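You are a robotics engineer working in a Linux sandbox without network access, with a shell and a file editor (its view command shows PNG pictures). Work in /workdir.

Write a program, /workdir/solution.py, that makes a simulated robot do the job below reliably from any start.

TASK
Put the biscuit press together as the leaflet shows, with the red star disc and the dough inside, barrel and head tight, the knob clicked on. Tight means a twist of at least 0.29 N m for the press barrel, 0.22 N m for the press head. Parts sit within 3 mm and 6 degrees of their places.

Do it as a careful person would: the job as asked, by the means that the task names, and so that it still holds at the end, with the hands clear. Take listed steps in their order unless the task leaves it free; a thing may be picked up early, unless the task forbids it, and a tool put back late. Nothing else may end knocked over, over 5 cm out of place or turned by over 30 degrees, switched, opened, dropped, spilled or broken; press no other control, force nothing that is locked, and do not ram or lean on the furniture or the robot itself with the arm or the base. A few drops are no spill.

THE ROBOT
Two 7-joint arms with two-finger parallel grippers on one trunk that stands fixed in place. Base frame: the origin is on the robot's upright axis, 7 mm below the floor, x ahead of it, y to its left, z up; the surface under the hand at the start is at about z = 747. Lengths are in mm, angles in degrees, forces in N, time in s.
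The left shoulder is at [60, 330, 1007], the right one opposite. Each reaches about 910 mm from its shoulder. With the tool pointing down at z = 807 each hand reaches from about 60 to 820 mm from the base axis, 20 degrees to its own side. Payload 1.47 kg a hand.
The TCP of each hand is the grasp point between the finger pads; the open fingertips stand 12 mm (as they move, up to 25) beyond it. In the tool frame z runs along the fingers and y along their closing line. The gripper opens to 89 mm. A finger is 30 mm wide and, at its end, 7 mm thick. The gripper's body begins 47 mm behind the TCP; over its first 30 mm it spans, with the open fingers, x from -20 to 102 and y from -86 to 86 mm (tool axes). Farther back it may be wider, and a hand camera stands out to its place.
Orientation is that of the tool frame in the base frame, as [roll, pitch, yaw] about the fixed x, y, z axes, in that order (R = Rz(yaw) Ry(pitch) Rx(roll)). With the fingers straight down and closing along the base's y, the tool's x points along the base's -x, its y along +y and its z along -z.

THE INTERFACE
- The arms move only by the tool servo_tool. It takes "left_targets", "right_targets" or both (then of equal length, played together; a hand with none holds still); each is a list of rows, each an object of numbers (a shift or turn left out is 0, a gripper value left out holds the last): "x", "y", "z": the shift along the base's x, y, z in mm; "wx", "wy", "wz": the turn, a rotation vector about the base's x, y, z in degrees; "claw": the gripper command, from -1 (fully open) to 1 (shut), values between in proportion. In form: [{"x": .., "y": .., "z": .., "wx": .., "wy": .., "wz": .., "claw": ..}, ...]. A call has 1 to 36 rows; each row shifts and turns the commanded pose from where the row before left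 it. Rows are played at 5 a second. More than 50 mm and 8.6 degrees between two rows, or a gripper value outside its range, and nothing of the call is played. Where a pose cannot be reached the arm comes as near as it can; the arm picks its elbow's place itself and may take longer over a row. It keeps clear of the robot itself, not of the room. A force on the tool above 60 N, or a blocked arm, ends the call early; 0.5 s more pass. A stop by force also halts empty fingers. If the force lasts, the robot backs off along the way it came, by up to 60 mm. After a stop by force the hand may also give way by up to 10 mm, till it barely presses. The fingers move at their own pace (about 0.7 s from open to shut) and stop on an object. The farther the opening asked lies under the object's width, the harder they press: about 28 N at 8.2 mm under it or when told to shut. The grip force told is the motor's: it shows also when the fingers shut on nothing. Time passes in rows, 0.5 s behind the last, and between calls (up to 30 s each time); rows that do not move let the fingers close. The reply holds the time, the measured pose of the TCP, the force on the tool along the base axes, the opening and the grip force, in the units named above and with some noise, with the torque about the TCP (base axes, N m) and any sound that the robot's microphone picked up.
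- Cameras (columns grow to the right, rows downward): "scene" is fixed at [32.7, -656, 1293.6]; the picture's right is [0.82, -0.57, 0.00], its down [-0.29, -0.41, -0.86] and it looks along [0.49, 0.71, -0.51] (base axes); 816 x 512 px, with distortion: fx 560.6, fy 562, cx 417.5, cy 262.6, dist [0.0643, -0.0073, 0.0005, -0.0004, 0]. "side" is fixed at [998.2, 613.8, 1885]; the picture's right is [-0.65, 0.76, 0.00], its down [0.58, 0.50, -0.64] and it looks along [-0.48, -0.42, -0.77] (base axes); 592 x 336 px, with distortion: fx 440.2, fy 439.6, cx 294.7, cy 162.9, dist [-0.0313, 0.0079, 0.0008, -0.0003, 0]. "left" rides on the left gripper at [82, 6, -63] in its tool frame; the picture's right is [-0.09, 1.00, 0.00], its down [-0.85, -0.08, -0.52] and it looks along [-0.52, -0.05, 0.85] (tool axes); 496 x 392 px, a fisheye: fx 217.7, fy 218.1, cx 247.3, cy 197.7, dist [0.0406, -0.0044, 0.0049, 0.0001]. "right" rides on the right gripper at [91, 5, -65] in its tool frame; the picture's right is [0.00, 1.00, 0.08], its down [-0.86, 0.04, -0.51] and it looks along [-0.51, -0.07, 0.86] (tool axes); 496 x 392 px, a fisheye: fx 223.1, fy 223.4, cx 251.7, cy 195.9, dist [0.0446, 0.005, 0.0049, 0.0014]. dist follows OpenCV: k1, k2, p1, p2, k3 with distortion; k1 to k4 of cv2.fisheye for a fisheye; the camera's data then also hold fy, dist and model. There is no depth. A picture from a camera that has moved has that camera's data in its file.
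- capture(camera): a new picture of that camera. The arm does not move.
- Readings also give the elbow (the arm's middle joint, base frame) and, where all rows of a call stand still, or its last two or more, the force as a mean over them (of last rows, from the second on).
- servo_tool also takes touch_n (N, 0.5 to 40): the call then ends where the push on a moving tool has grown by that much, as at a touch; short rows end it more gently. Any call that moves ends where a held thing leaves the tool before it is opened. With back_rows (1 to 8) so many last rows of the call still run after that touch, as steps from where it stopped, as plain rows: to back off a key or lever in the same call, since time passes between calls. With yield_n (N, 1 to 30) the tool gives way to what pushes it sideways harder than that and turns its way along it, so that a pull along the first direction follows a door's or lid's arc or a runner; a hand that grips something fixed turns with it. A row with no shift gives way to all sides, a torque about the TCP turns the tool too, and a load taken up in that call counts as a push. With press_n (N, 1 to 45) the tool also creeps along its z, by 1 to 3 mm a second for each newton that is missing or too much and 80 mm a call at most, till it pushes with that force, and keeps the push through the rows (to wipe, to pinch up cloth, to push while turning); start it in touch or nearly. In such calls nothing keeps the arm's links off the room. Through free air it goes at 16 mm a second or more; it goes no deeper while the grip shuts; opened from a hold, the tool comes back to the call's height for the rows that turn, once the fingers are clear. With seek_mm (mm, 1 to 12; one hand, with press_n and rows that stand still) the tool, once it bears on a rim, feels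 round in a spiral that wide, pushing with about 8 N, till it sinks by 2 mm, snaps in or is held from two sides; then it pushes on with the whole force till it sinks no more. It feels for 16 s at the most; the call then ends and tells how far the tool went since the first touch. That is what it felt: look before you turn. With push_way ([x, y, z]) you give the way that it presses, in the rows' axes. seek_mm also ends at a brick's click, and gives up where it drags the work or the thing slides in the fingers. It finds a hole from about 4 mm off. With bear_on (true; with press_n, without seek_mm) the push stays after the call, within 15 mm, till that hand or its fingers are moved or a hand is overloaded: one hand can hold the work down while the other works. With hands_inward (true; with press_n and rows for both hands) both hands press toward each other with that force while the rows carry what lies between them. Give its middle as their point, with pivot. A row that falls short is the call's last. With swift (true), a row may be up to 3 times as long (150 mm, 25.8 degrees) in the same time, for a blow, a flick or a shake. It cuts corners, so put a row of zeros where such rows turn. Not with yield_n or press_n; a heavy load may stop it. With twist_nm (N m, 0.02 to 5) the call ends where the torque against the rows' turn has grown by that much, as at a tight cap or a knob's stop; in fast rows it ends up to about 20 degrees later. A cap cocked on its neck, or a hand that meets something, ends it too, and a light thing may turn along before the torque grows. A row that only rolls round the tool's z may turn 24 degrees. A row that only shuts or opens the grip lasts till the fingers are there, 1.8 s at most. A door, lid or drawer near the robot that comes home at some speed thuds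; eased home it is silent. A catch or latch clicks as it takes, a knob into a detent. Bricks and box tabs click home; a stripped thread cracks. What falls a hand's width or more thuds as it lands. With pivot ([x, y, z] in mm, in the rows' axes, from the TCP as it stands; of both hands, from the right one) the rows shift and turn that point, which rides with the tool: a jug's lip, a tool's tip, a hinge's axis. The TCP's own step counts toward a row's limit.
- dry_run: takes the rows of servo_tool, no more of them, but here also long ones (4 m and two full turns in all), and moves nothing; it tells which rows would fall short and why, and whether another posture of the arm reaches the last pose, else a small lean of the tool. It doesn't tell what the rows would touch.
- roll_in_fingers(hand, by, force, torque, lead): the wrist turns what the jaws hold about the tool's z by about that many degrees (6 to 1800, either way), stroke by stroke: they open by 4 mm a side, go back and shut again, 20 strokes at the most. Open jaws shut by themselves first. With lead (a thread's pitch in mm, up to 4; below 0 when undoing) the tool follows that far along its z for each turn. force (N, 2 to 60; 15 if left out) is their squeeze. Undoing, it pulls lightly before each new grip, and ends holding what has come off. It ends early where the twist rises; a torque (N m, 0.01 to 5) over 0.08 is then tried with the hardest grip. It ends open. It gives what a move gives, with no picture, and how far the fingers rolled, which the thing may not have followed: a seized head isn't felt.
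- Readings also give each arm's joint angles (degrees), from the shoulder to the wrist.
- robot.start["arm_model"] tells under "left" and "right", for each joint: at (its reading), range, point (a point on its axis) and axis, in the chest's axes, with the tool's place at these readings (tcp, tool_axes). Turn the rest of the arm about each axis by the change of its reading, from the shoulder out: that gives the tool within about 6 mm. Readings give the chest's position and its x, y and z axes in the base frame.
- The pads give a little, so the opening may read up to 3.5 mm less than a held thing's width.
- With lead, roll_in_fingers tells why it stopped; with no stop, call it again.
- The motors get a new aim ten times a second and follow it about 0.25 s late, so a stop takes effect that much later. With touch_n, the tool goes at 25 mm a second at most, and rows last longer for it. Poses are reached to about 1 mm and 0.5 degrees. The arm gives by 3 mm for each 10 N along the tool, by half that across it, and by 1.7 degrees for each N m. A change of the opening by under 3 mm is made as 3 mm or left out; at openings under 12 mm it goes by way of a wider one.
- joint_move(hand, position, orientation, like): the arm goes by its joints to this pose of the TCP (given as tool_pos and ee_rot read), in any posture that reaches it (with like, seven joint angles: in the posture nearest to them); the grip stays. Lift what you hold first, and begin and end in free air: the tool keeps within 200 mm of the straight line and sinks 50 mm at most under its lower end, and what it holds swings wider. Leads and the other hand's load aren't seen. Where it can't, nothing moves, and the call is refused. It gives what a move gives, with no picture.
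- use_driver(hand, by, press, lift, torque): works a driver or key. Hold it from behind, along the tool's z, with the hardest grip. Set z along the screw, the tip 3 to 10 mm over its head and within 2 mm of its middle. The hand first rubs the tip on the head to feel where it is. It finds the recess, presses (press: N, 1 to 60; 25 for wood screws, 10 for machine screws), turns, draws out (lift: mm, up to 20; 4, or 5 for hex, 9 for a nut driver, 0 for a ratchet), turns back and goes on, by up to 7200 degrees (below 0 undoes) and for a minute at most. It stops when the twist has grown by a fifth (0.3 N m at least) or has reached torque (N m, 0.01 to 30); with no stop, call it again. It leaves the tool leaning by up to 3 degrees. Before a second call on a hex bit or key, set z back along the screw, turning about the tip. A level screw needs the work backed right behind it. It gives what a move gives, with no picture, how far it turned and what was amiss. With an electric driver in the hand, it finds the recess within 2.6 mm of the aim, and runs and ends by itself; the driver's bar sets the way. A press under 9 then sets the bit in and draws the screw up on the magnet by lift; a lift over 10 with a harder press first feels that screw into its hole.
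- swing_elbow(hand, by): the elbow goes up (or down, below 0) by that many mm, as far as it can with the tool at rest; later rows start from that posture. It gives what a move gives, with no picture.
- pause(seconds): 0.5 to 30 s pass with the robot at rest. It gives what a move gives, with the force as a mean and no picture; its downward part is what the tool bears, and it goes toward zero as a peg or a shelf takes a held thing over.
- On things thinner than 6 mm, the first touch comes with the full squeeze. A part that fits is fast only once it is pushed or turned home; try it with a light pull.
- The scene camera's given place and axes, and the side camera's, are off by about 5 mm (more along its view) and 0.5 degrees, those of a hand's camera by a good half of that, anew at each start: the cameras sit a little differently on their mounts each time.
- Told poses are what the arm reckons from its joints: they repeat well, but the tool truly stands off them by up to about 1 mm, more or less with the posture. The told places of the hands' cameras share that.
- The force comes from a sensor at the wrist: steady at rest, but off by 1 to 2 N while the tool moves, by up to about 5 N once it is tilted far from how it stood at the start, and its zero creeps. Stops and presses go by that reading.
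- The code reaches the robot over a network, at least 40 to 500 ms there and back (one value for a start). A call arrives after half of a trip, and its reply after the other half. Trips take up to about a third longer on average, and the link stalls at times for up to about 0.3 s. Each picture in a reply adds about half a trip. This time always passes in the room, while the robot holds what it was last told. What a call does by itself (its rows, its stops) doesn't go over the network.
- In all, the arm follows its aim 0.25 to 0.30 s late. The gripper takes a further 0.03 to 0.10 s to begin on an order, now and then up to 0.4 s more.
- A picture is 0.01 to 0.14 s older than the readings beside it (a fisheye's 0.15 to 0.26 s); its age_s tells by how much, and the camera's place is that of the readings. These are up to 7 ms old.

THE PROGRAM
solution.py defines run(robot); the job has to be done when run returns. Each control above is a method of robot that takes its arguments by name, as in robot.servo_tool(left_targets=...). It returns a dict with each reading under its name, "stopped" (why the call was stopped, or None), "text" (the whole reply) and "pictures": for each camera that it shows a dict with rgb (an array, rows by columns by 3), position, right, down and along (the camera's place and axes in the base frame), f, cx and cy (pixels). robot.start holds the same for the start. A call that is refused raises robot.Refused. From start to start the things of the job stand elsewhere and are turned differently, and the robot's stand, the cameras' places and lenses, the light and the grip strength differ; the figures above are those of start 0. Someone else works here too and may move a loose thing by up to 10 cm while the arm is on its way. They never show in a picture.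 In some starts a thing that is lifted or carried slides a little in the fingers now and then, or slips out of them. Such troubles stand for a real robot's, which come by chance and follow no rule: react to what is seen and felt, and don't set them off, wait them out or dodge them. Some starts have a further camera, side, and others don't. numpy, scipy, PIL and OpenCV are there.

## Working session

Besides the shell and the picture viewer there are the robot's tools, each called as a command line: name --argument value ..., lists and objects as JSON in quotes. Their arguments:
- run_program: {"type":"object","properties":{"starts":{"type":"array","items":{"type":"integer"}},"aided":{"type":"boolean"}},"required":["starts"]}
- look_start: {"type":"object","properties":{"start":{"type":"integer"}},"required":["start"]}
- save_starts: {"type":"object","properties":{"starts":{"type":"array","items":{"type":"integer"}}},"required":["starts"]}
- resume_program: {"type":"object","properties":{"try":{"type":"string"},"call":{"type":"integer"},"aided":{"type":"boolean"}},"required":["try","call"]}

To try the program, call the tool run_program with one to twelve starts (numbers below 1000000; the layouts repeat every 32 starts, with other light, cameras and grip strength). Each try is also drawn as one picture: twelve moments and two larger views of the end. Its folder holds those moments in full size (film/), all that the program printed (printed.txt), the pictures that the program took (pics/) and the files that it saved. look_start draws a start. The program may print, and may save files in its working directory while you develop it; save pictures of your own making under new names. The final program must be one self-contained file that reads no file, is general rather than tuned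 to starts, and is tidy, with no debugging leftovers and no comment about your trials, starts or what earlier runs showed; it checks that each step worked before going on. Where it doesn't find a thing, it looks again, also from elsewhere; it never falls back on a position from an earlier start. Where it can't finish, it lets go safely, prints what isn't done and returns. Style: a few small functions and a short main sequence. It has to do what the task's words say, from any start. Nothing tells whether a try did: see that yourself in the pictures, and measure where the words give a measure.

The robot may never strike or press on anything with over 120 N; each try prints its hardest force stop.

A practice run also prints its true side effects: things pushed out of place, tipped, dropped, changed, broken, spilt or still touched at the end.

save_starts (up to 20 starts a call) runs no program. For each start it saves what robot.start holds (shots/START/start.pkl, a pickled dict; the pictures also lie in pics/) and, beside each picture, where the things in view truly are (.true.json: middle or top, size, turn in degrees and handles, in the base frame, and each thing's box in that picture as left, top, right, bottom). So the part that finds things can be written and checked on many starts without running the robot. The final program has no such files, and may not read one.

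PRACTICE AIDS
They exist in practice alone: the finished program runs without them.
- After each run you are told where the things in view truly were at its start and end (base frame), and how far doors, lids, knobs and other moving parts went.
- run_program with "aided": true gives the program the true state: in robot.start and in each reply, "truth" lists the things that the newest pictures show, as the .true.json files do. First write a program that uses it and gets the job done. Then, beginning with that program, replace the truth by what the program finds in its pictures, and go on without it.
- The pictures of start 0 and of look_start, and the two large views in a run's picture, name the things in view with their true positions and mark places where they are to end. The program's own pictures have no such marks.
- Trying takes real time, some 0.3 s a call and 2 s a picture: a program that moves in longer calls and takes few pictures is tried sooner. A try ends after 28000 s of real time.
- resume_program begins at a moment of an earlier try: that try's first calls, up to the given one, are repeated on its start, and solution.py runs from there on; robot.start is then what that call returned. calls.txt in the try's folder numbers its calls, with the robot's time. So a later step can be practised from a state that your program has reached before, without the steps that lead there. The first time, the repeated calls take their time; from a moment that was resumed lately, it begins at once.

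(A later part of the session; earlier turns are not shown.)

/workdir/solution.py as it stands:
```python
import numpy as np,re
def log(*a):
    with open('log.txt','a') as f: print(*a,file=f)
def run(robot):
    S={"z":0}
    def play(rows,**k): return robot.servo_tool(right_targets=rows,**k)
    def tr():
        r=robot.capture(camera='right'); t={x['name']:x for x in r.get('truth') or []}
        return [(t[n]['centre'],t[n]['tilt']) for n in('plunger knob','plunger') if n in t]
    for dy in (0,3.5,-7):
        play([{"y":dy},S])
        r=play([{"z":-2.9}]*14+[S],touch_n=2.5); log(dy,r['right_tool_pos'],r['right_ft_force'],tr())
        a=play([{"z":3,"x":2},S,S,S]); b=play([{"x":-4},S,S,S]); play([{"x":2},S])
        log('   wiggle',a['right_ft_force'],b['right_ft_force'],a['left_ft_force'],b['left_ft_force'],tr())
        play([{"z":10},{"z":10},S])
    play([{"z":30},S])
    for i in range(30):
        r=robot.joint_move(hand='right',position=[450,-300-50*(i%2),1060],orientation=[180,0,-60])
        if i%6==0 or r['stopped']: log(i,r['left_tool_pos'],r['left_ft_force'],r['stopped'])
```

```bash
cd /workdir && wc -l src/*.py && cat dev/mk.sh dev/ed.py
```

```text
  272 src/a_geometry.py
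  273 src/b_vision.py
  125 src/c_scene.py
  240 src/d_arm.py
  577 src/e_steps.py
 1487 total
cd /workdir; cat src/*.py dev/wrap.py > solution.py; python3 -m pyflakes solution.py 2>/dev/null | head; python3 -c "import solution"; wc -l src/*.py | tail -1
import glob
def rep(a,b,files=None):
    hits=[f for f in (files or sorted(glob.glob('/workdir/src/*.py'))) if a in open(f).read()]
    assert len(hits)==1 and open(hits[0]).read().count(a)==1,(hits,a)
    s=open(hits[0]).read(); open(hits[0],'w').write(s.replace(a,b))
def redef(name,new):
    import re
    for f in sorted(glob.glob('/workdir/src/*.py')):
        s=open(f).read(); ind=len(new)-len(new.lstrip(' ')) if new else None
        m=re.search(r'^( %s)def %s\(.*\n(?:(?:\1 +.*)?\n)*'%('{%d}'%ind if new else '*',name),s,re.M)
        if m:
            old=m.group(0); tail=old[len(old.rstrip('\n')):]
            open(f,'w').write(s[:m.start()]+(new.rstrip('\n')+tail if new else '')+s[m.end():]); return
    assert 0,name
```

```bash
cd /workdir && cat src/a_geometry.py src/b_vision.py
```

```text
"""Puts the biscuit press together with two arms.

The hand cameras calibrate themselves on the table top and find each part by its
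outline. Grasps are chosen by their clearance. The left hand steadies the press
while the right one screws, and holds the rod while the knob is clicked on.
Lengths are in mm and angles in degrees.
"""
from collections import namedtuple
from copy import copy
from itertools import combinations, islice, product

import cv2
import numpy as np
from scipy.ndimage import maximum_filter1d
from scipy.optimize import least_squares
from scipy.spatial.transform import Rotation

UP = np.array([0.0, 0.0, 1.0])
LEVEL = np.diag([1.0, 1.0, 0.0])
SIDES = {"left": 1, "right": -1}
STILL = {"z": 0}
RANDOM = np.random.default_rng(0)

# A thing's middle and axis; a hand's TCP and its axes as columns.
Pose = namedtuple("Pose", "at axis")
Tool = namedtuple("Tool", "at axes")
# A way to set a hand, with its openings on the way there and on the thing.
Option = namedtuple("Option", "cost tool openings")


class Setback(Exception):
    """Something went wrong that a new attempt may mend."""


class Slipped(Setback):
    """The held part has left the fingers."""


class Unfinished(Exception):
    """A step that could not be done."""


# ---------------------------------------------------------------- geometry

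def length(v):
    return np.linalg.norm(v, axis=-1)


def unit(v):
    return v / (length(v)[..., None] + 1e-9)


def turn(axis, degrees):
    return cv2.Rodrigues(np.radians(degrees) * np.asarray(axis, float))[0]


def heading(azimuth, tilt=90):
    """The direction that is tilted from the vertical toward an azimuth."""
    a, t = np.broadcast_arrays(np.radians(azimuth), np.radians(tilt))
    return np.stack([np.cos(a) * np.sin(t), np.sin(a) * np.sin(t), np.cos(t)], -1)


def azimuth_of(v):
    return np.degrees(np.arctan2(v[1], v[0]))


def angle(a, b):
    return np.degrees(np.arccos(np.clip(a @ b, -1, 1)))


def hand_axes(azimuth, lean=0):
    """Fingers down with the camera toward azimuth; lean lowers the camera's side."""
    return turn(UP, azimuth) @ turn([0, 1, 0], lean) @ np.diag([1.0, -1.0, -1.0])


def hand_azimuth(axes):
    """How far a hand is turned about the vertical, whichever way it leans."""
    return azimuth_of([axes[0, 0] - axes[1, 1], axes[1, 0] + axes[0, 1]])


def between(start, end):
    """The rotation vector that takes one set of axes to another."""
    return Rotation.from_matrix(end @ start.T).as_rotvec(True)


def shifted(tool, x=0, y=0, z=0):
    """The hand's pose moved along its own axes."""
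    return Tool(tool.at + tool.axes @ [x, y, z], tool.axes)


def in_hand(tool, pose, ends=1):
    """A gripped part's pose in the tool frame; of two like ends, the one nearer the hand is its top."""
    at, axis = np.array([pose.at - tool.at, pose.axis]) @ tool.axes * [1, 0, 1]
    return Pose(at, unit(-axis if ends == 2 and axis[2] > 0 else axis))


def in_room(tool, held):
    return Pose(tool.at + tool.axes @ held.at, tool.axes @ held.axis)


def can_stand(held):
    return angle(held.axis, -UP) < 70


def holding(held, at, azimuth, tilt=0):
    """The hand's pose in which its load is upright, or tilted that far, with its middle at a point."""
    lean = np.degrees(np.arctan2(-held.axis[0], -held.axis[2]))
    axes = hand_axes(azimuth, lean - np.copysign(tilt, lean))
    return Tool(at - axes @ held.at, axes)


def grid(xs, ys, zs):
    return np.stack(np.meshgrid(xs, ys, zs, indexing="ij"), -1).reshape(-1, 3).astype(float)


def fingertip(opening):
    """How far the fingertips stand beyond the TCP."""
    return np.sqrt(55 ** 2 - ((opening - 18) / 2) ** 2) - 29.8


def hand_boxes(opening):
    """The hand as boxes in the tool frame: [box, axis, (low, high)]."""
    tip, pad = fingertip(opening), opening / 2
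    finger = np.array([[-15, 15, pad, pad + 7, tip - 10, tip],
                       [-15, 15, pad, pad + 13, tip - 45, tip - 10],
                       [-18, 18, pad + 3, pad + 50, -100, tip - 47]])
    other = finger[:, [0, 1, 3, 2, 4, 5]] * [1, 1, -1, -1, 1, 1]
    body = [[-22, 30, -52, 52, -80, -47], [-37, 37, -52, 52, -150, -80],
            [-56, -35, -16, 16, -115, -80], [-48, 48, -48, 48, -290, -150],
            [30, 100, -18, 18, -95, -62], [100, 112, -18, 18, -95, -76]]
    return np.r_[finger, other, body].reshape(-1, 3, 2)


def corners(boxes):
    return np.array([list(product(*box)) for box in boxes])


# ------------------------------------------------------------------ shapes

class Round:
    """A part made of drums (radius, bottom, top) along its axis.

    Further rims are (radius, height, facing): they show from the side that is
    tilted so far from the axis, outward. Edges are rows of point, tangent and
    the normals of the two faces that meet there.
    """

    def __init__(self, height, drums, rims=(), bevel=0.0, clear=False):
        self.nominal, self.bevel, self.clear = (height, drums, rims), bevel, clear
        self.squash = 1.0
        self.resize(1.0)

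    def resize(self, scale):
        height, drums, rims = self.nominal
        self.drums = (np.array(drums) - [0, height / 2, height / 2]) * scale
        self.rims = [(r * scale, (z - height / 2) * scale, facing, facing) for r, z, facing in rims]
        for r, bottom, top in self.drums:
            self.rims += [(r - self.bevel, bottom + self.bevel, 180, 0 if self.clear else 90),
                          (r - self.bevel, top - self.bevel, 0, 180 if self.clear else 90)]
        self.radius, self.height = self.drums[:, 0].max(), height * scale

    def frames(self, axes, toward_eye=(0.6, 0.7, -0.4)):
        across = unit(np.cross(axes, toward_eye))
        return np.stack([np.cross(across, axes), across, axes], -2)

    def edges(self, spacing, eye_distance):
        rows = []
        for r, z, first, second in self.rims:
            around = np.linspace(0, 360, max(8, int(6.3 * r / spacing)), endpoint=False)
            rows.append(np.stack([heading(around) * r + UP * z, heading(around + 90),
                                  heading(around, first), heading(around, second)], 1))
        for r, bottom, top in self.drums:
            flank = r / np.sqrt(max(1 - (r / eye_distance) ** 2, 0.7))
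            heights = np.linspace(bottom, top, int((top - bottom - 4) / spacing + 2.5))[1:-1]
            rows += [[[[0, side * flank, z], UP, [1, 0, 0], [1, 0, 0]]]
                     for z in heights for side in (-1, 1)]
        return np.concatenate(rows) * [1, self.squash, 1]

    def surface(self, pose):
        points = [heading(np.linspace(0, 360, int(r) + 4, endpoint=False)) * r * share + UP * z
                  for r, bottom, top in self.drums
                  for z in np.linspace(bottom, top, int((top - bottom) / 7) + 2)
                  for share in ((1, 0.5) if z == top else (1,))]
        return pose.at + np.concatenate(points) @ self.frames(pose.axis)


class Stack(Round):
    """Round shapes on one axis, each given with the height of its middle."""

    def __init__(self, layers):
        self.squash = 1.0
        self.drums = np.concatenate([shape.drums + [0, height, height] for shape, height in layers])
        self.rims = [(r, z + height, *facings) for shape, height in layers for r, z, *facings in shape.rims]


class Panel:
    """A rectangle with a level width, which is its axis, that rises at a slope."""

    def __init__(self, width, depth, slope):
        self.width, self.rise = width, heading(0, 90 - slope) * depth

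    def frames(self, axes, toward_eye=None):
        return np.stack([np.cross(axes, UP), axes, np.broadcast_to(UP, axes.shape)], -2)

    def edges(self, spacing, eye_distance):
        wide = np.array([0, self.width, 0])
        return np.array([[a * side + b * step, unit(b), UP, UP]
                         for a, b in ((wide, self.rise), (self.rise, wide)) for side in (-0.5, 0.5)
                         for step in np.linspace(-0.47, 0.47, int(length(b) / spacing / 4))])

    def surface(self, pose):
        steps = grid(np.linspace(-0.5, 0.5, 40), np.linspace(-0.5, 0.5, int(self.width / 7)), [0])
        return pose.at + (steps[:, :1] * self.rise + steps * [0, self.width, 0]) @ self.frames(pose.axis)


# hand: who fetches the part.  seat: its bottom's height in the finished press.
# entry: how far it has to sink past the top of what takes it before it is let go.
# width, grips: where the jaws take it, as (lean of the hand against its axis, distance
# under its top, fingertips beyond that point), best first.  ends: 2 if they look alike.
# rests: (tilt, height of its middle) of the ways it can lie besides standing.
# tint: bounds of log(red / green), log(green / blue) and log(blue / blue around it),
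# on the ring mark (radius, height over its middle).
Part = namedtuple("Part", "name hand shape seat entry width grips ends rests tint mark")
ANY = (-9, 9)
GREY, RED = ((-0.2, 0.15), (-0.2, 0.15)), ((0.5, 9), ANY, ANY)
FOOT = Part("foot ring", None, Round(26.8, [(28, 0, 26.8)], [(22.8, 26.8, 0), (15.5, 10.5, -25), (23, 0, 180), (15.5, 8, 195)]),
            seat=0, entry=0, width=55, grips=((0, 9, 10), (0, 5, 5), (40, 8, 1)), ends=1,
            rests=((180, 13.4), (90, 28)), tint=GREY + ((-9, 0.1),), mark=(20, 0))
DISC = Part("star disc", "left", Round(3, [(22.5, 0, 3)]),
            seat=11, entry=-12, width=45, grips=((0, 1.5, 3.5), (0, 1.5, 1)), ends=2,
            rests=((0, 15.5),), tint=RED, mark=(19.5, 1))
SEAL = Part("sealing ring", "left", Round(4, [(22.5, 0.6, 3.4)], [(18.3, 2, 0)]),
            seat=14, entry=-12, width=45, grips=((0, 2, 4), (0, 2, 1.5)), ends=2,
            rests=((0, 14),), tint=((-9, -0.14), (-9, -0.1), ANY), mark=(20.5, 1))
BARREL = Part("barrel", "left", Round(101.5, [(22.5, 0, 101.5)], [(22.5, 7.5, 90), (22.5, 94, 90)], clear=True),
              seat=18, entry=1.1, width=45, grips=((50, 28, 8), (60, 28, 8), (40, 28, 4), (60, 45, 5), (0, 10, 10)),
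              ends=2, rests=((90, 22.5),), tint=((-0.2, 0.05), (-0.2, 0.05), (-0.1, 9)), mark=(8, 0))
DOUGH = Part("dough", "left", Round(53, [(17.3, 3, 50)], [(14.3, 0, 180), (14.3, 53, 0)]),
             seat=14, entry=10, width=35, grips=((0, 8, 10), (50, 21, 4), (60, 21, 4), (25, 10, 8)), ends=2,
             rests=((90, 17.5),), tint=((0, 0.25), (0.2, 0.9), ANY), mark=(6, 18))
PLUNGER = Part("plunger", "right", Round(102.5, [(19.1, 0, 11), (4.3, 11, 102.5)], bevel=0.2),
               seat=67, entry=12, width=8.6, grips=((0, 9, 10), (60, 52, 1), (25, 12, 8), (60, 52, -2)), ends=1,
               rests=((99, 12.3),), tint=GREY + ((0, 9),), mark=(12, -44))
HEAD = Part("head", "right", Round(17.3, [(27.6, 0, 17.3)], [(4.6, 17, 0), (4.6, 13, 180)] * 3 + [(22.8, 0, 180)]),
            seat=107.5, entry=40, width=55, grips=((0, 8, 5), (0, 6, 3), (40, 8, 2)), ends=1,
            rests=((25, 19), (180, 8.7), (90, 27.6)), tint=GREY + (ANY,), mark=(16, 8))
COLLAR = Part("collar", "right", Round(15.3, [(10.8, 0, 15.3)], [(4.6, 15.3, 0)], bevel=0.2),
              seat=125, entry=20, width=21, grips=((0, 7, 4), (0, 5, 3), (55, 8, -1)), ends=2,
              rests=((90, 10.8),), tint=GREY + ((-9, -0.2),), mark=(4, 0))
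KNOB = Part("knob", "right", Round(28, [(18.9, 13, 24)], [(9.7, 0, 125)] + [(4.4, 0, 180)] * 3),
            seat=159.5, entry=0, width=38, grips=((0, 7, 8), (15, 7, 6), (30, 7, 4)), ends=1,
            rests=((59, 15.8), (180, 14), (80, 22)), tint=RED, mark=(8, 7))
INNER = DISC, SEAL, DOUGH
OVERTURNED_GRIPS = (125, 21, 12), (140, 22, 14)

# The upper ends of the plunger and the barrel, by which they are told in the press.
ROD = PLUNGER._replace(shape=Round(24, [(4.3, 0, 24)], bevel=0.4), seat=145.5)
TUBE = BARREL._replace(shape=Round(70, [(22.5, 0, 70)], [(22.5, 62.5, 90)]), seat=49.5)

# The most telling parts are looked for first.
PARTS = DISC, KNOB, SEAL, DOUGH, FOOT, HEAD, COLLAR, PLUNGER, BARREL
ROUGH_TABLE, BOARD_HEIGHT, LEAFLET_HEIGHT = 747, 15, 136.5
BOARDS = [Panel(183 * scale, 260 * scale, 0) for scale in (0.965, 1, 1.035)]
LEAFLET = Panel(420, 297, 60)
SEEN = 0.35
PROBES = np.r_[[UP * 0], heading(np.arange(0, 360, 60)) * 1.4, heading(np.arange(30, 390, 45)) * 2.7]

# The left hand's poses for a survey: x, y, height, the camera's azimuth and a lean about y.
SURVEY = ((450, 370, 240, 90, 0), (500, 130, 240, 90, 0), (540, 280, 240, 0, 0), (500, 130, 240, -90, 0),
          (450, 420, 240, -90, 0), (640, 380, 320, -90, -25), (600, 130, 320, -60, -30), (620, 280, 320, 90, -15))


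# ------------------------------------------------------------------ vision

def blur(image, sigma):
    return cv2.GaussianBlur(image, (0, 0), sigma) if sigma else image


def sample(image, u, v):
    return cv2.remap(image, u, v, cv2.INTER_LINEAR)


class View:
    """A picture of a hand camera, with the pose that the hand had."""

    def __init__(self, picture, hand, tool, opening):
        self.picture, self.hand, self.tool, self.white = picture, hand, tool, 0
        self.rgb = np.asarray(picture["rgb"], np.float32)
        self.eye = np.array(picture["position"], float)
        self.axes = np.array([picture[k] for k in ("right", "down", "along")], float)
        rows, columns = np.indices(self.rgb.shape[:2])
        self.free = (np.hypot(columns - picture["cx"], rows - picture["cy"]) < 240).astype(np.float32)
        for box in corners(hand_boxes(opening)[:7]):
            self.hide(tool.at + box @ tool.axes.T)
        self.fields = {}

    def correct(self, error, white):
        """Applies the camera's mounting error (shift and turn in the tool frame) and colour cast."""
        self.white = white
        self.eye = self.eye + self.tool.axes @ error[:3]
        self.axes = self.axes @ turn(self.tool.axes @ error[3:], 1).T

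    def lens(self, x, y, z):
        p = self.picture
        off = np.sqrt(x * x + y * y) + 1e-6
        theta = np.arctan2(off, z)
        k1, k2, k3, k4 = map(float, p["dist"])
        t = theta * theta
        gain = theta / off * (1 + t * (k1 + t * (k2 + t * (k3 + t * k4))))
        return x * gain * float(p["f"]) + float(p["cx"]), y * gain * float(p["fy"]) + float(p["cy"])

    def pixels(self, points):
        return self.lens(*np.moveaxis((points - self.eye) @ self.axes.T, -1, 0).astype(np.float32))

    def hide(self, points):
        outline = cv2.convexHull(np.stack(self.pixels(points), -1).astype(np.int32))
        cv2.fillConvexPoly(self.free, outline, 0)
        cv2.polylines(self.free, [outline], True, 0, 5)
        self.fields = {}

    def field(self, sigma):
        """Edge strength against its surroundings, at twice the edge's angle, and the mask."""
        if sigma not in self.fields:
            smooth = blur(self.rgb, 0.7)
            gx, gy = cv2.Scharr(smooth, -1, 1, 0) / 32, cv2.Scharr(smooth, -1, 0, 1) / 32
            size = np.sqrt((gx * gx + gy * gy).sum(2)) + 1e-3
            weight = self.free / (size * (blur(size, 2.5) + np.median(size) + 0.3))
            layers = (gy * gy - gx * gx).sum(2) * weight, -2 * (gx * gy).sum(2) * weight, self.free
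            self.fields[sigma] = blur(np.dstack(layers), sigma)
        return self.fields[sigma]

    def match(self, shape, poses, spacing, sigma):
        """For each pose, the summed support of its visible edges, and their weight."""
        toward_eye = self.eye - poses.at
        frames = shape.frames(poses.axis, toward_eye)
        eye = np.einsum("nij,nj->ni", frames, toward_eye).astype(np.float32)
        edges = shape.edges(spacing, np.median(length(eye[:, :2])) + 1).astype(np.float32)
        at, along, first, second = edges.transpose(1, 0, 2)
        seen = (eye @ first.T >= (at * first).sum(1)) | (eye @ second.T >= (at * second).sum(1))
        basis = (frames @ self.axes.T).transpose(2, 0, 1).astype(np.float32, order="C")
        points = basis @ at.T - (self.axes @ toward_eye.T).astype(np.float32)[..., None]
        u, v = self.lens(*points)
        du, dv = np.subtract(self.lens(*(points + basis @ along.T * 0.3)), (u, v))
        found = sample(self.field(sigma), u, v)
        step = np.sqrt(du * du + dv * dv) + 1e-6
        support = (found[..., 0] * (du * du - dv * dv) + found[..., 1] * 2 * du * dv) / step
        return (support * seen).sum(1), (found[..., 2] * step * seen).sum(1)

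    def sees(self, points):
        u, v = self.pixels(points)
        rows, columns = self.free.shape
        inside = (u > 0) & (v > 0) & (u < columns - 1) & (v < rows - 1)
        return inside & (self.free[(v * inside).astype(int), (u * inside).astype(int)] > 0)

    def colours(self, points):
        """White-balanced log colours at a table of points, masked where unseen."""
        logs = np.log(sample(blur(self.rgb, 0.7), *self.pixels(points)) + 4) - self.white
        return np.ma.array(logs, mask=np.repeat(~self.sees(points)[..., None], 3, -1))

    def features(self, height):
        """Rays to marks on the table, and their descriptors as seen from straight above."""
        steps = np.arange(-480, 480, 1.3)
        plane = grid(self.eye[0] + steps, self.eye[1] + steps, [height]).reshape(len(steps), -1, 3)
        grey = np.log(self.rgb.mean(2) + 8)
        grey = np.clip(128 + 250 * (grey - blur(grey, 12)), 0, 255).astype(np.uint8)
        flat = cv2.remap(grey, *self.pixels(plane), cv2.INTER_CUBIC)
        sift = cv2.SIFT_create(1200, contrastThreshold=0.02, enable_precise_upscale=True)
        mask = cv2.erode(self.sees(plane).astype(np.uint8), np.ones((13, 13)))
        marks = list({mark.pt: mark for mark in sift.detect(flat, mask)}.values())
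        for mark in marks:
            mark.angle = 0
        marks, descriptors = sift.compute(flat, marks)
        offsets = np.array([mark.pt[::-1] for mark in marks]) * 1.3 + steps[0]
        return unit(np.c_[offsets, np.full(len(marks), height - self.eye[2])]), descriptors


def calibrate(views, rough_height):
    """The table's height and both cameras' mounting errors, from marks seen twice."""
    marks = [view.features(rough_height) for view in views]
    pairs = [((i, j), (marks[i][0][best.queryIdx], marks[j][0][best.trainIdx]))
             for i, j in combinations(range(len(views)), 2)
             for best, second in cv2.BFMatcher().knnMatch(marks[i][1], marks[j][1], k=2)
             if best.distance < 0.7 * second.distance]
    which, rays = map(np.array, zip(*pairs))
    eyes, tools = np.array([v.eye for v in views]), np.array([v.tool.axes for v in views])
    hands = [int(view.hand == "right") for view in views]

    def sights(x, used):
        shift, twist = np.einsum("vij,vkj->kvi", tools, x[:12].reshape(2, 2, 3)[hands])
        return (eyes + shift)[which[used]], rays[used] + np.cross(np.radians(twist)[which[used]], rays[used])

    def crossings(x, used):
        eye, ray = sights(x, used)
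        normal, base = np.cross(ray[:, 0], ray[:, 1]), eye[:, 1] - eye[:, 0]
        reach = (np.cross(base, ray[:, 1]) * normal).sum(1) / length(normal) ** 2
        return (base * unit(normal)).sum(1), eye[:, 0, 2] + ray[:, 0, 2] * reach

    def misses(x, used):
        eye, ray = sights(x, used)
        hit = eye + ray * ((x[12] - eye[..., 2]) / ray[..., 2])[..., None]
        return (hit[:, 0, :2] - hit[:, 1, :2]).ravel()

    def solve(residuals, x):
        prior = np.r_[np.tile([0.3, 0.3, 0.3, 3, 3, 3], 2), 0]
        return least_squares(lambda y: np.r_[residuals(y), y * prior], x, loss="cauchy").x

    used = np.flatnonzero(length(np.cross(rays[:, 0], rays[:, 1])) > 0.25)
    gaps, heights = crossings(np.zeros(13), used)
    used = used[(abs(gaps) < 12) & (abs(heights - rough_height) < 45)]
    x = solve(lambda y: crossings(y, used)[0], np.zeros(13))
    heights = crossings(x, used)[1]
    x[12] = max(rough_height + np.arange(-30, 30, 0.5), key=lambda z: (
        (abs(heights - z) < 2).sum() + 0.7 * (abs(heights - z - BOARD_HEIGHT) < 2).sum()))
    used = used[abs(heights - x[12]) < 4]
    x = solve(lambda y: misses(y, used), x)
    return x[12], {"left": x[:6], "right": x[6:12]}


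def support(shape, poses, views, spacing=4, sigma=0):
    """How well the pictures show a shape's outline in each of many poses."""
    total, weight = np.zeros((2, len(poses.at)))
    in_all_views = isinstance(shape, (Panel, Stack)) or np.ptp(poses.at, axis=0).max() < 60 and len(views) < 3
    for view in views:
        distance = length(poses.at - view.eye)
        near = np.flatnonzero((view.sees(poses.at) & (distance < 520)) | in_all_views)
        for start in range(0, len(near), 1000):
            some = near[start:start + 1000]
            found, count = view.match(shape, Pose(poses.at[some], poses.axis[some]), spacing, sigma)
            total[some] += found * spacing * 300 / distance[some]
            weight[some] += count * spacing * 300 / distance[some]
    return total / (weight + (250 if isinstance(shape, Stack) else 50))


def refine(shape, poses, views, shift, tilt, rounds=10, tries=120, spacing=3):
    """Improves poses by a shrinking random search; shift and tilt (numbers or matrices) are its first spreads."""
    at, axis = np.atleast_2d(poses.at), np.atleast_2d(poses.axis)
    pixel = min(length(at - view.eye).mean() / view.picture["f"] for view in views)
    each = np.arange(len(at))
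    for spread in 0.7 ** np.arange(rounds):
        noise = RANDOM.normal(size=(2, len(at), tries, 3)) * np.linspace(0, spread * 1.5, tries)[:, None]
        at, axis = at[:, None] + noise[0].dot(shift), unit(axis[:, None] + noise[1].dot(np.radians(tilt)))
        sigma = min(round(spread * np.max(shift) / min(pixel, 1.5) * 0.7), 3)
        scores = support(shape, Pose(at.reshape(-1, 3), axis.reshape(-1, 3)), views, spacing, sigma)
        best = scores.reshape(-1, tries).argmax(1)
        at, axis = at[each, best], axis[each, best]
    return Pose(at, axis), support(shape, Pose(at, axis), views, 2)


def peaks(poses, scores, count, apart=12):
    """The best poses that do not lie in the same place, and their scores."""
    order, chosen = np.argsort(-scores)[:4000], []
    while len(order) and len(chosen) < count:
        chosen.append(order[0])
        order = order[length(poses.at[order] - poses.at[order[0]]) > apart]
    return Pose(poses.at[chosen], poses.axis[chosen]), scores[chosen]


def every_pose(places, axes):
    return Pose(np.repeat(places, len(axes), 0), np.tile(axes, (len(places), 1)))


def tints(part, poses, views):
    ring = heading(np.arange(0, 360, 30))
    on = poses.at[:, None] + (ring * part.mark[0] + UP * part.mark[1]) @ part.shape.frames(poses.axis)
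    around = on.mean(1, keepdims=True) + ring * (part.shape.radius + 22)
    seen = []
    for view in views:
        colour, ground = (np.ma.median(view.colours(points), 1) for points in (on, around))
        seen.append(np.ma.column_stack([-np.diff(colour), colour[:, 2] - ground[:, 2]]))
    return np.ma.median(np.ma.stack(seen), 0).filled(0)


def off_colour(part, poses, views):
    tint = tints(part, poses, views)
    return abs(tint - np.clip(tint, *np.transpose(part.tint))).sum(1)


def off_balance(part, poses, table):
    """A penalty for tilts at which the part is unlikely to rest, and for a knob that would stand in mid-air."""
    tilts = angle(poses.axis, UP)[:, None] - ([0] + [tilt for tilt, _ in part.rests])
    gaps = poses.at[:, 2:] - part.shape.height / 2 - table - [0, BOARD_HEIGHT]
    afloat = np.maximum(abs(gaps).min(1) - 3, 0) * (abs(poses.axis[:, 2]) > 0.9) * (part is KNOB)
    on_rim = (abs(poses.axis[:, 2]) < 0.7) * (part in (FOOT, HEAD))
    return np.maximum(abs(tilts).min(1) - 13, 0) / 40 + afloat / 10 + 0.2 * on_rim + 0.04 * (poses.axis[:, 2] < -0.7)


def on_a_line(shape, poses, views):
    """A penalty for matches that go on to both sides, as those with a straight edge do."""
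    beside = poses.at[:, None] + heading(np.arange(0, 360, 3)) * max(shape.height, 2 * shape.radius)
    scores = support(shape, Pose(beside.reshape(-1, 3), np.repeat(poses.axis, 120, 0)), views, 6, 1)
    return scores.reshape(-1, 2, 60).min(1).max(1)


def best_fit(shape, guess, views, shift, tilt):
    """The best (score, pose) near a guess."""
    poses, scores = refine(shape, every_pose([guess.at], [guess.axis] * 3), views, shift, tilt)
    return scores.max(), Pose(poses.at[scores.argmax()], poses.axis[scores.argmax()])


def confirm(part, guess, views, spread=2.5, least=SEEN):
    """The part's exact pose near a guess, upright if in doubt, or None if it is not there."""
    score, pose = best_fit(part.shape, guess, views, spread, 2 * spread)
    if abs(pose.axis[2]) > 0.8:
        upright_score, upright_pose = best_fit(part.shape, Pose(guess.at, UP * np.sign(pose.axis[2])), views, spread, 0)
        if upright_score > score * (0.94 if part.shape.height > 40 else 0.85):
            pose = upright_pose
    return pose if score > least else None


def search(part, places, views, missed):
    """The best (score, pose) of a part that rests on one of these places; those where it was missed count less."""
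    shape, likely = part.shape, []

    def doubts(poses):
        misses = sum(length(poses.at - at) < 30 for at in missed)
        return 2 * off_colour(part, poses, views) + off_balance(part, poses, places[:, 2].min()) + 0.07 * misses

    for tilt, middle in ((0, shape.height / 2),) + part.rests:
        turns = np.arange(0, 360 / part.ends if tilt % 180 else 1, 12 if shape.height > 60 else 24)
        poses = every_pose(places + UP * middle, heading(turns, tilt))
        poses, scores = peaks(poses, support(shape, poses, views, max(4, shape.radius / 2.2), 2), 400, 5)
        likely.append(peaks(poses, scores - off_colour(part, poses, views), 40 if tilt % 180 else 15, 9)[0])
    poses, scores = refine(shape, Pose(*map(np.concatenate, zip(*likely))), views, 4, 8, 6, 40, 4)
    best = np.argsort(doubts(poses) + on_a_line(shape, poses, views) - scores)[:8]
    poses, scores = refine(shape, Pose(poses.at[best], poses.axis[best]), views, 2, 5, 7)
    scores -= doubts(poses) + on_a_line(shape, poses, views)
    return scores.max(), Pose(poses.at[scores.argmax()], poses.axis[scores.argmax()])


def find_panel(panels, places, azimuths, views):
    """Which of some panels the pictures show, and its pose."""
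    poses, found = every_pose(places, heading(azimuths)), []
    poses, _ = peaks(poses, support(panels[len(panels) // 2], poses, views, 10, 3), 10)
    for panel in panels:
        fits, scores = refine(panel, poses, views, 5 * LEVEL, 2 * LEVEL, 6, 40)
        found += [(score, panel, Pose(at, axis)) for score, at, axis in zip(scores, *fits)]
    return max(found, key=lambda entry: entry[0])[1:]


def colour_cast(points, views):
    """The mean tint of a grey surface."""
    colours = np.ma.concatenate([view.colours(points[None])[0] for view in views])
    return np.ma.median(colours - colours[:, 1:2], 0).data
```

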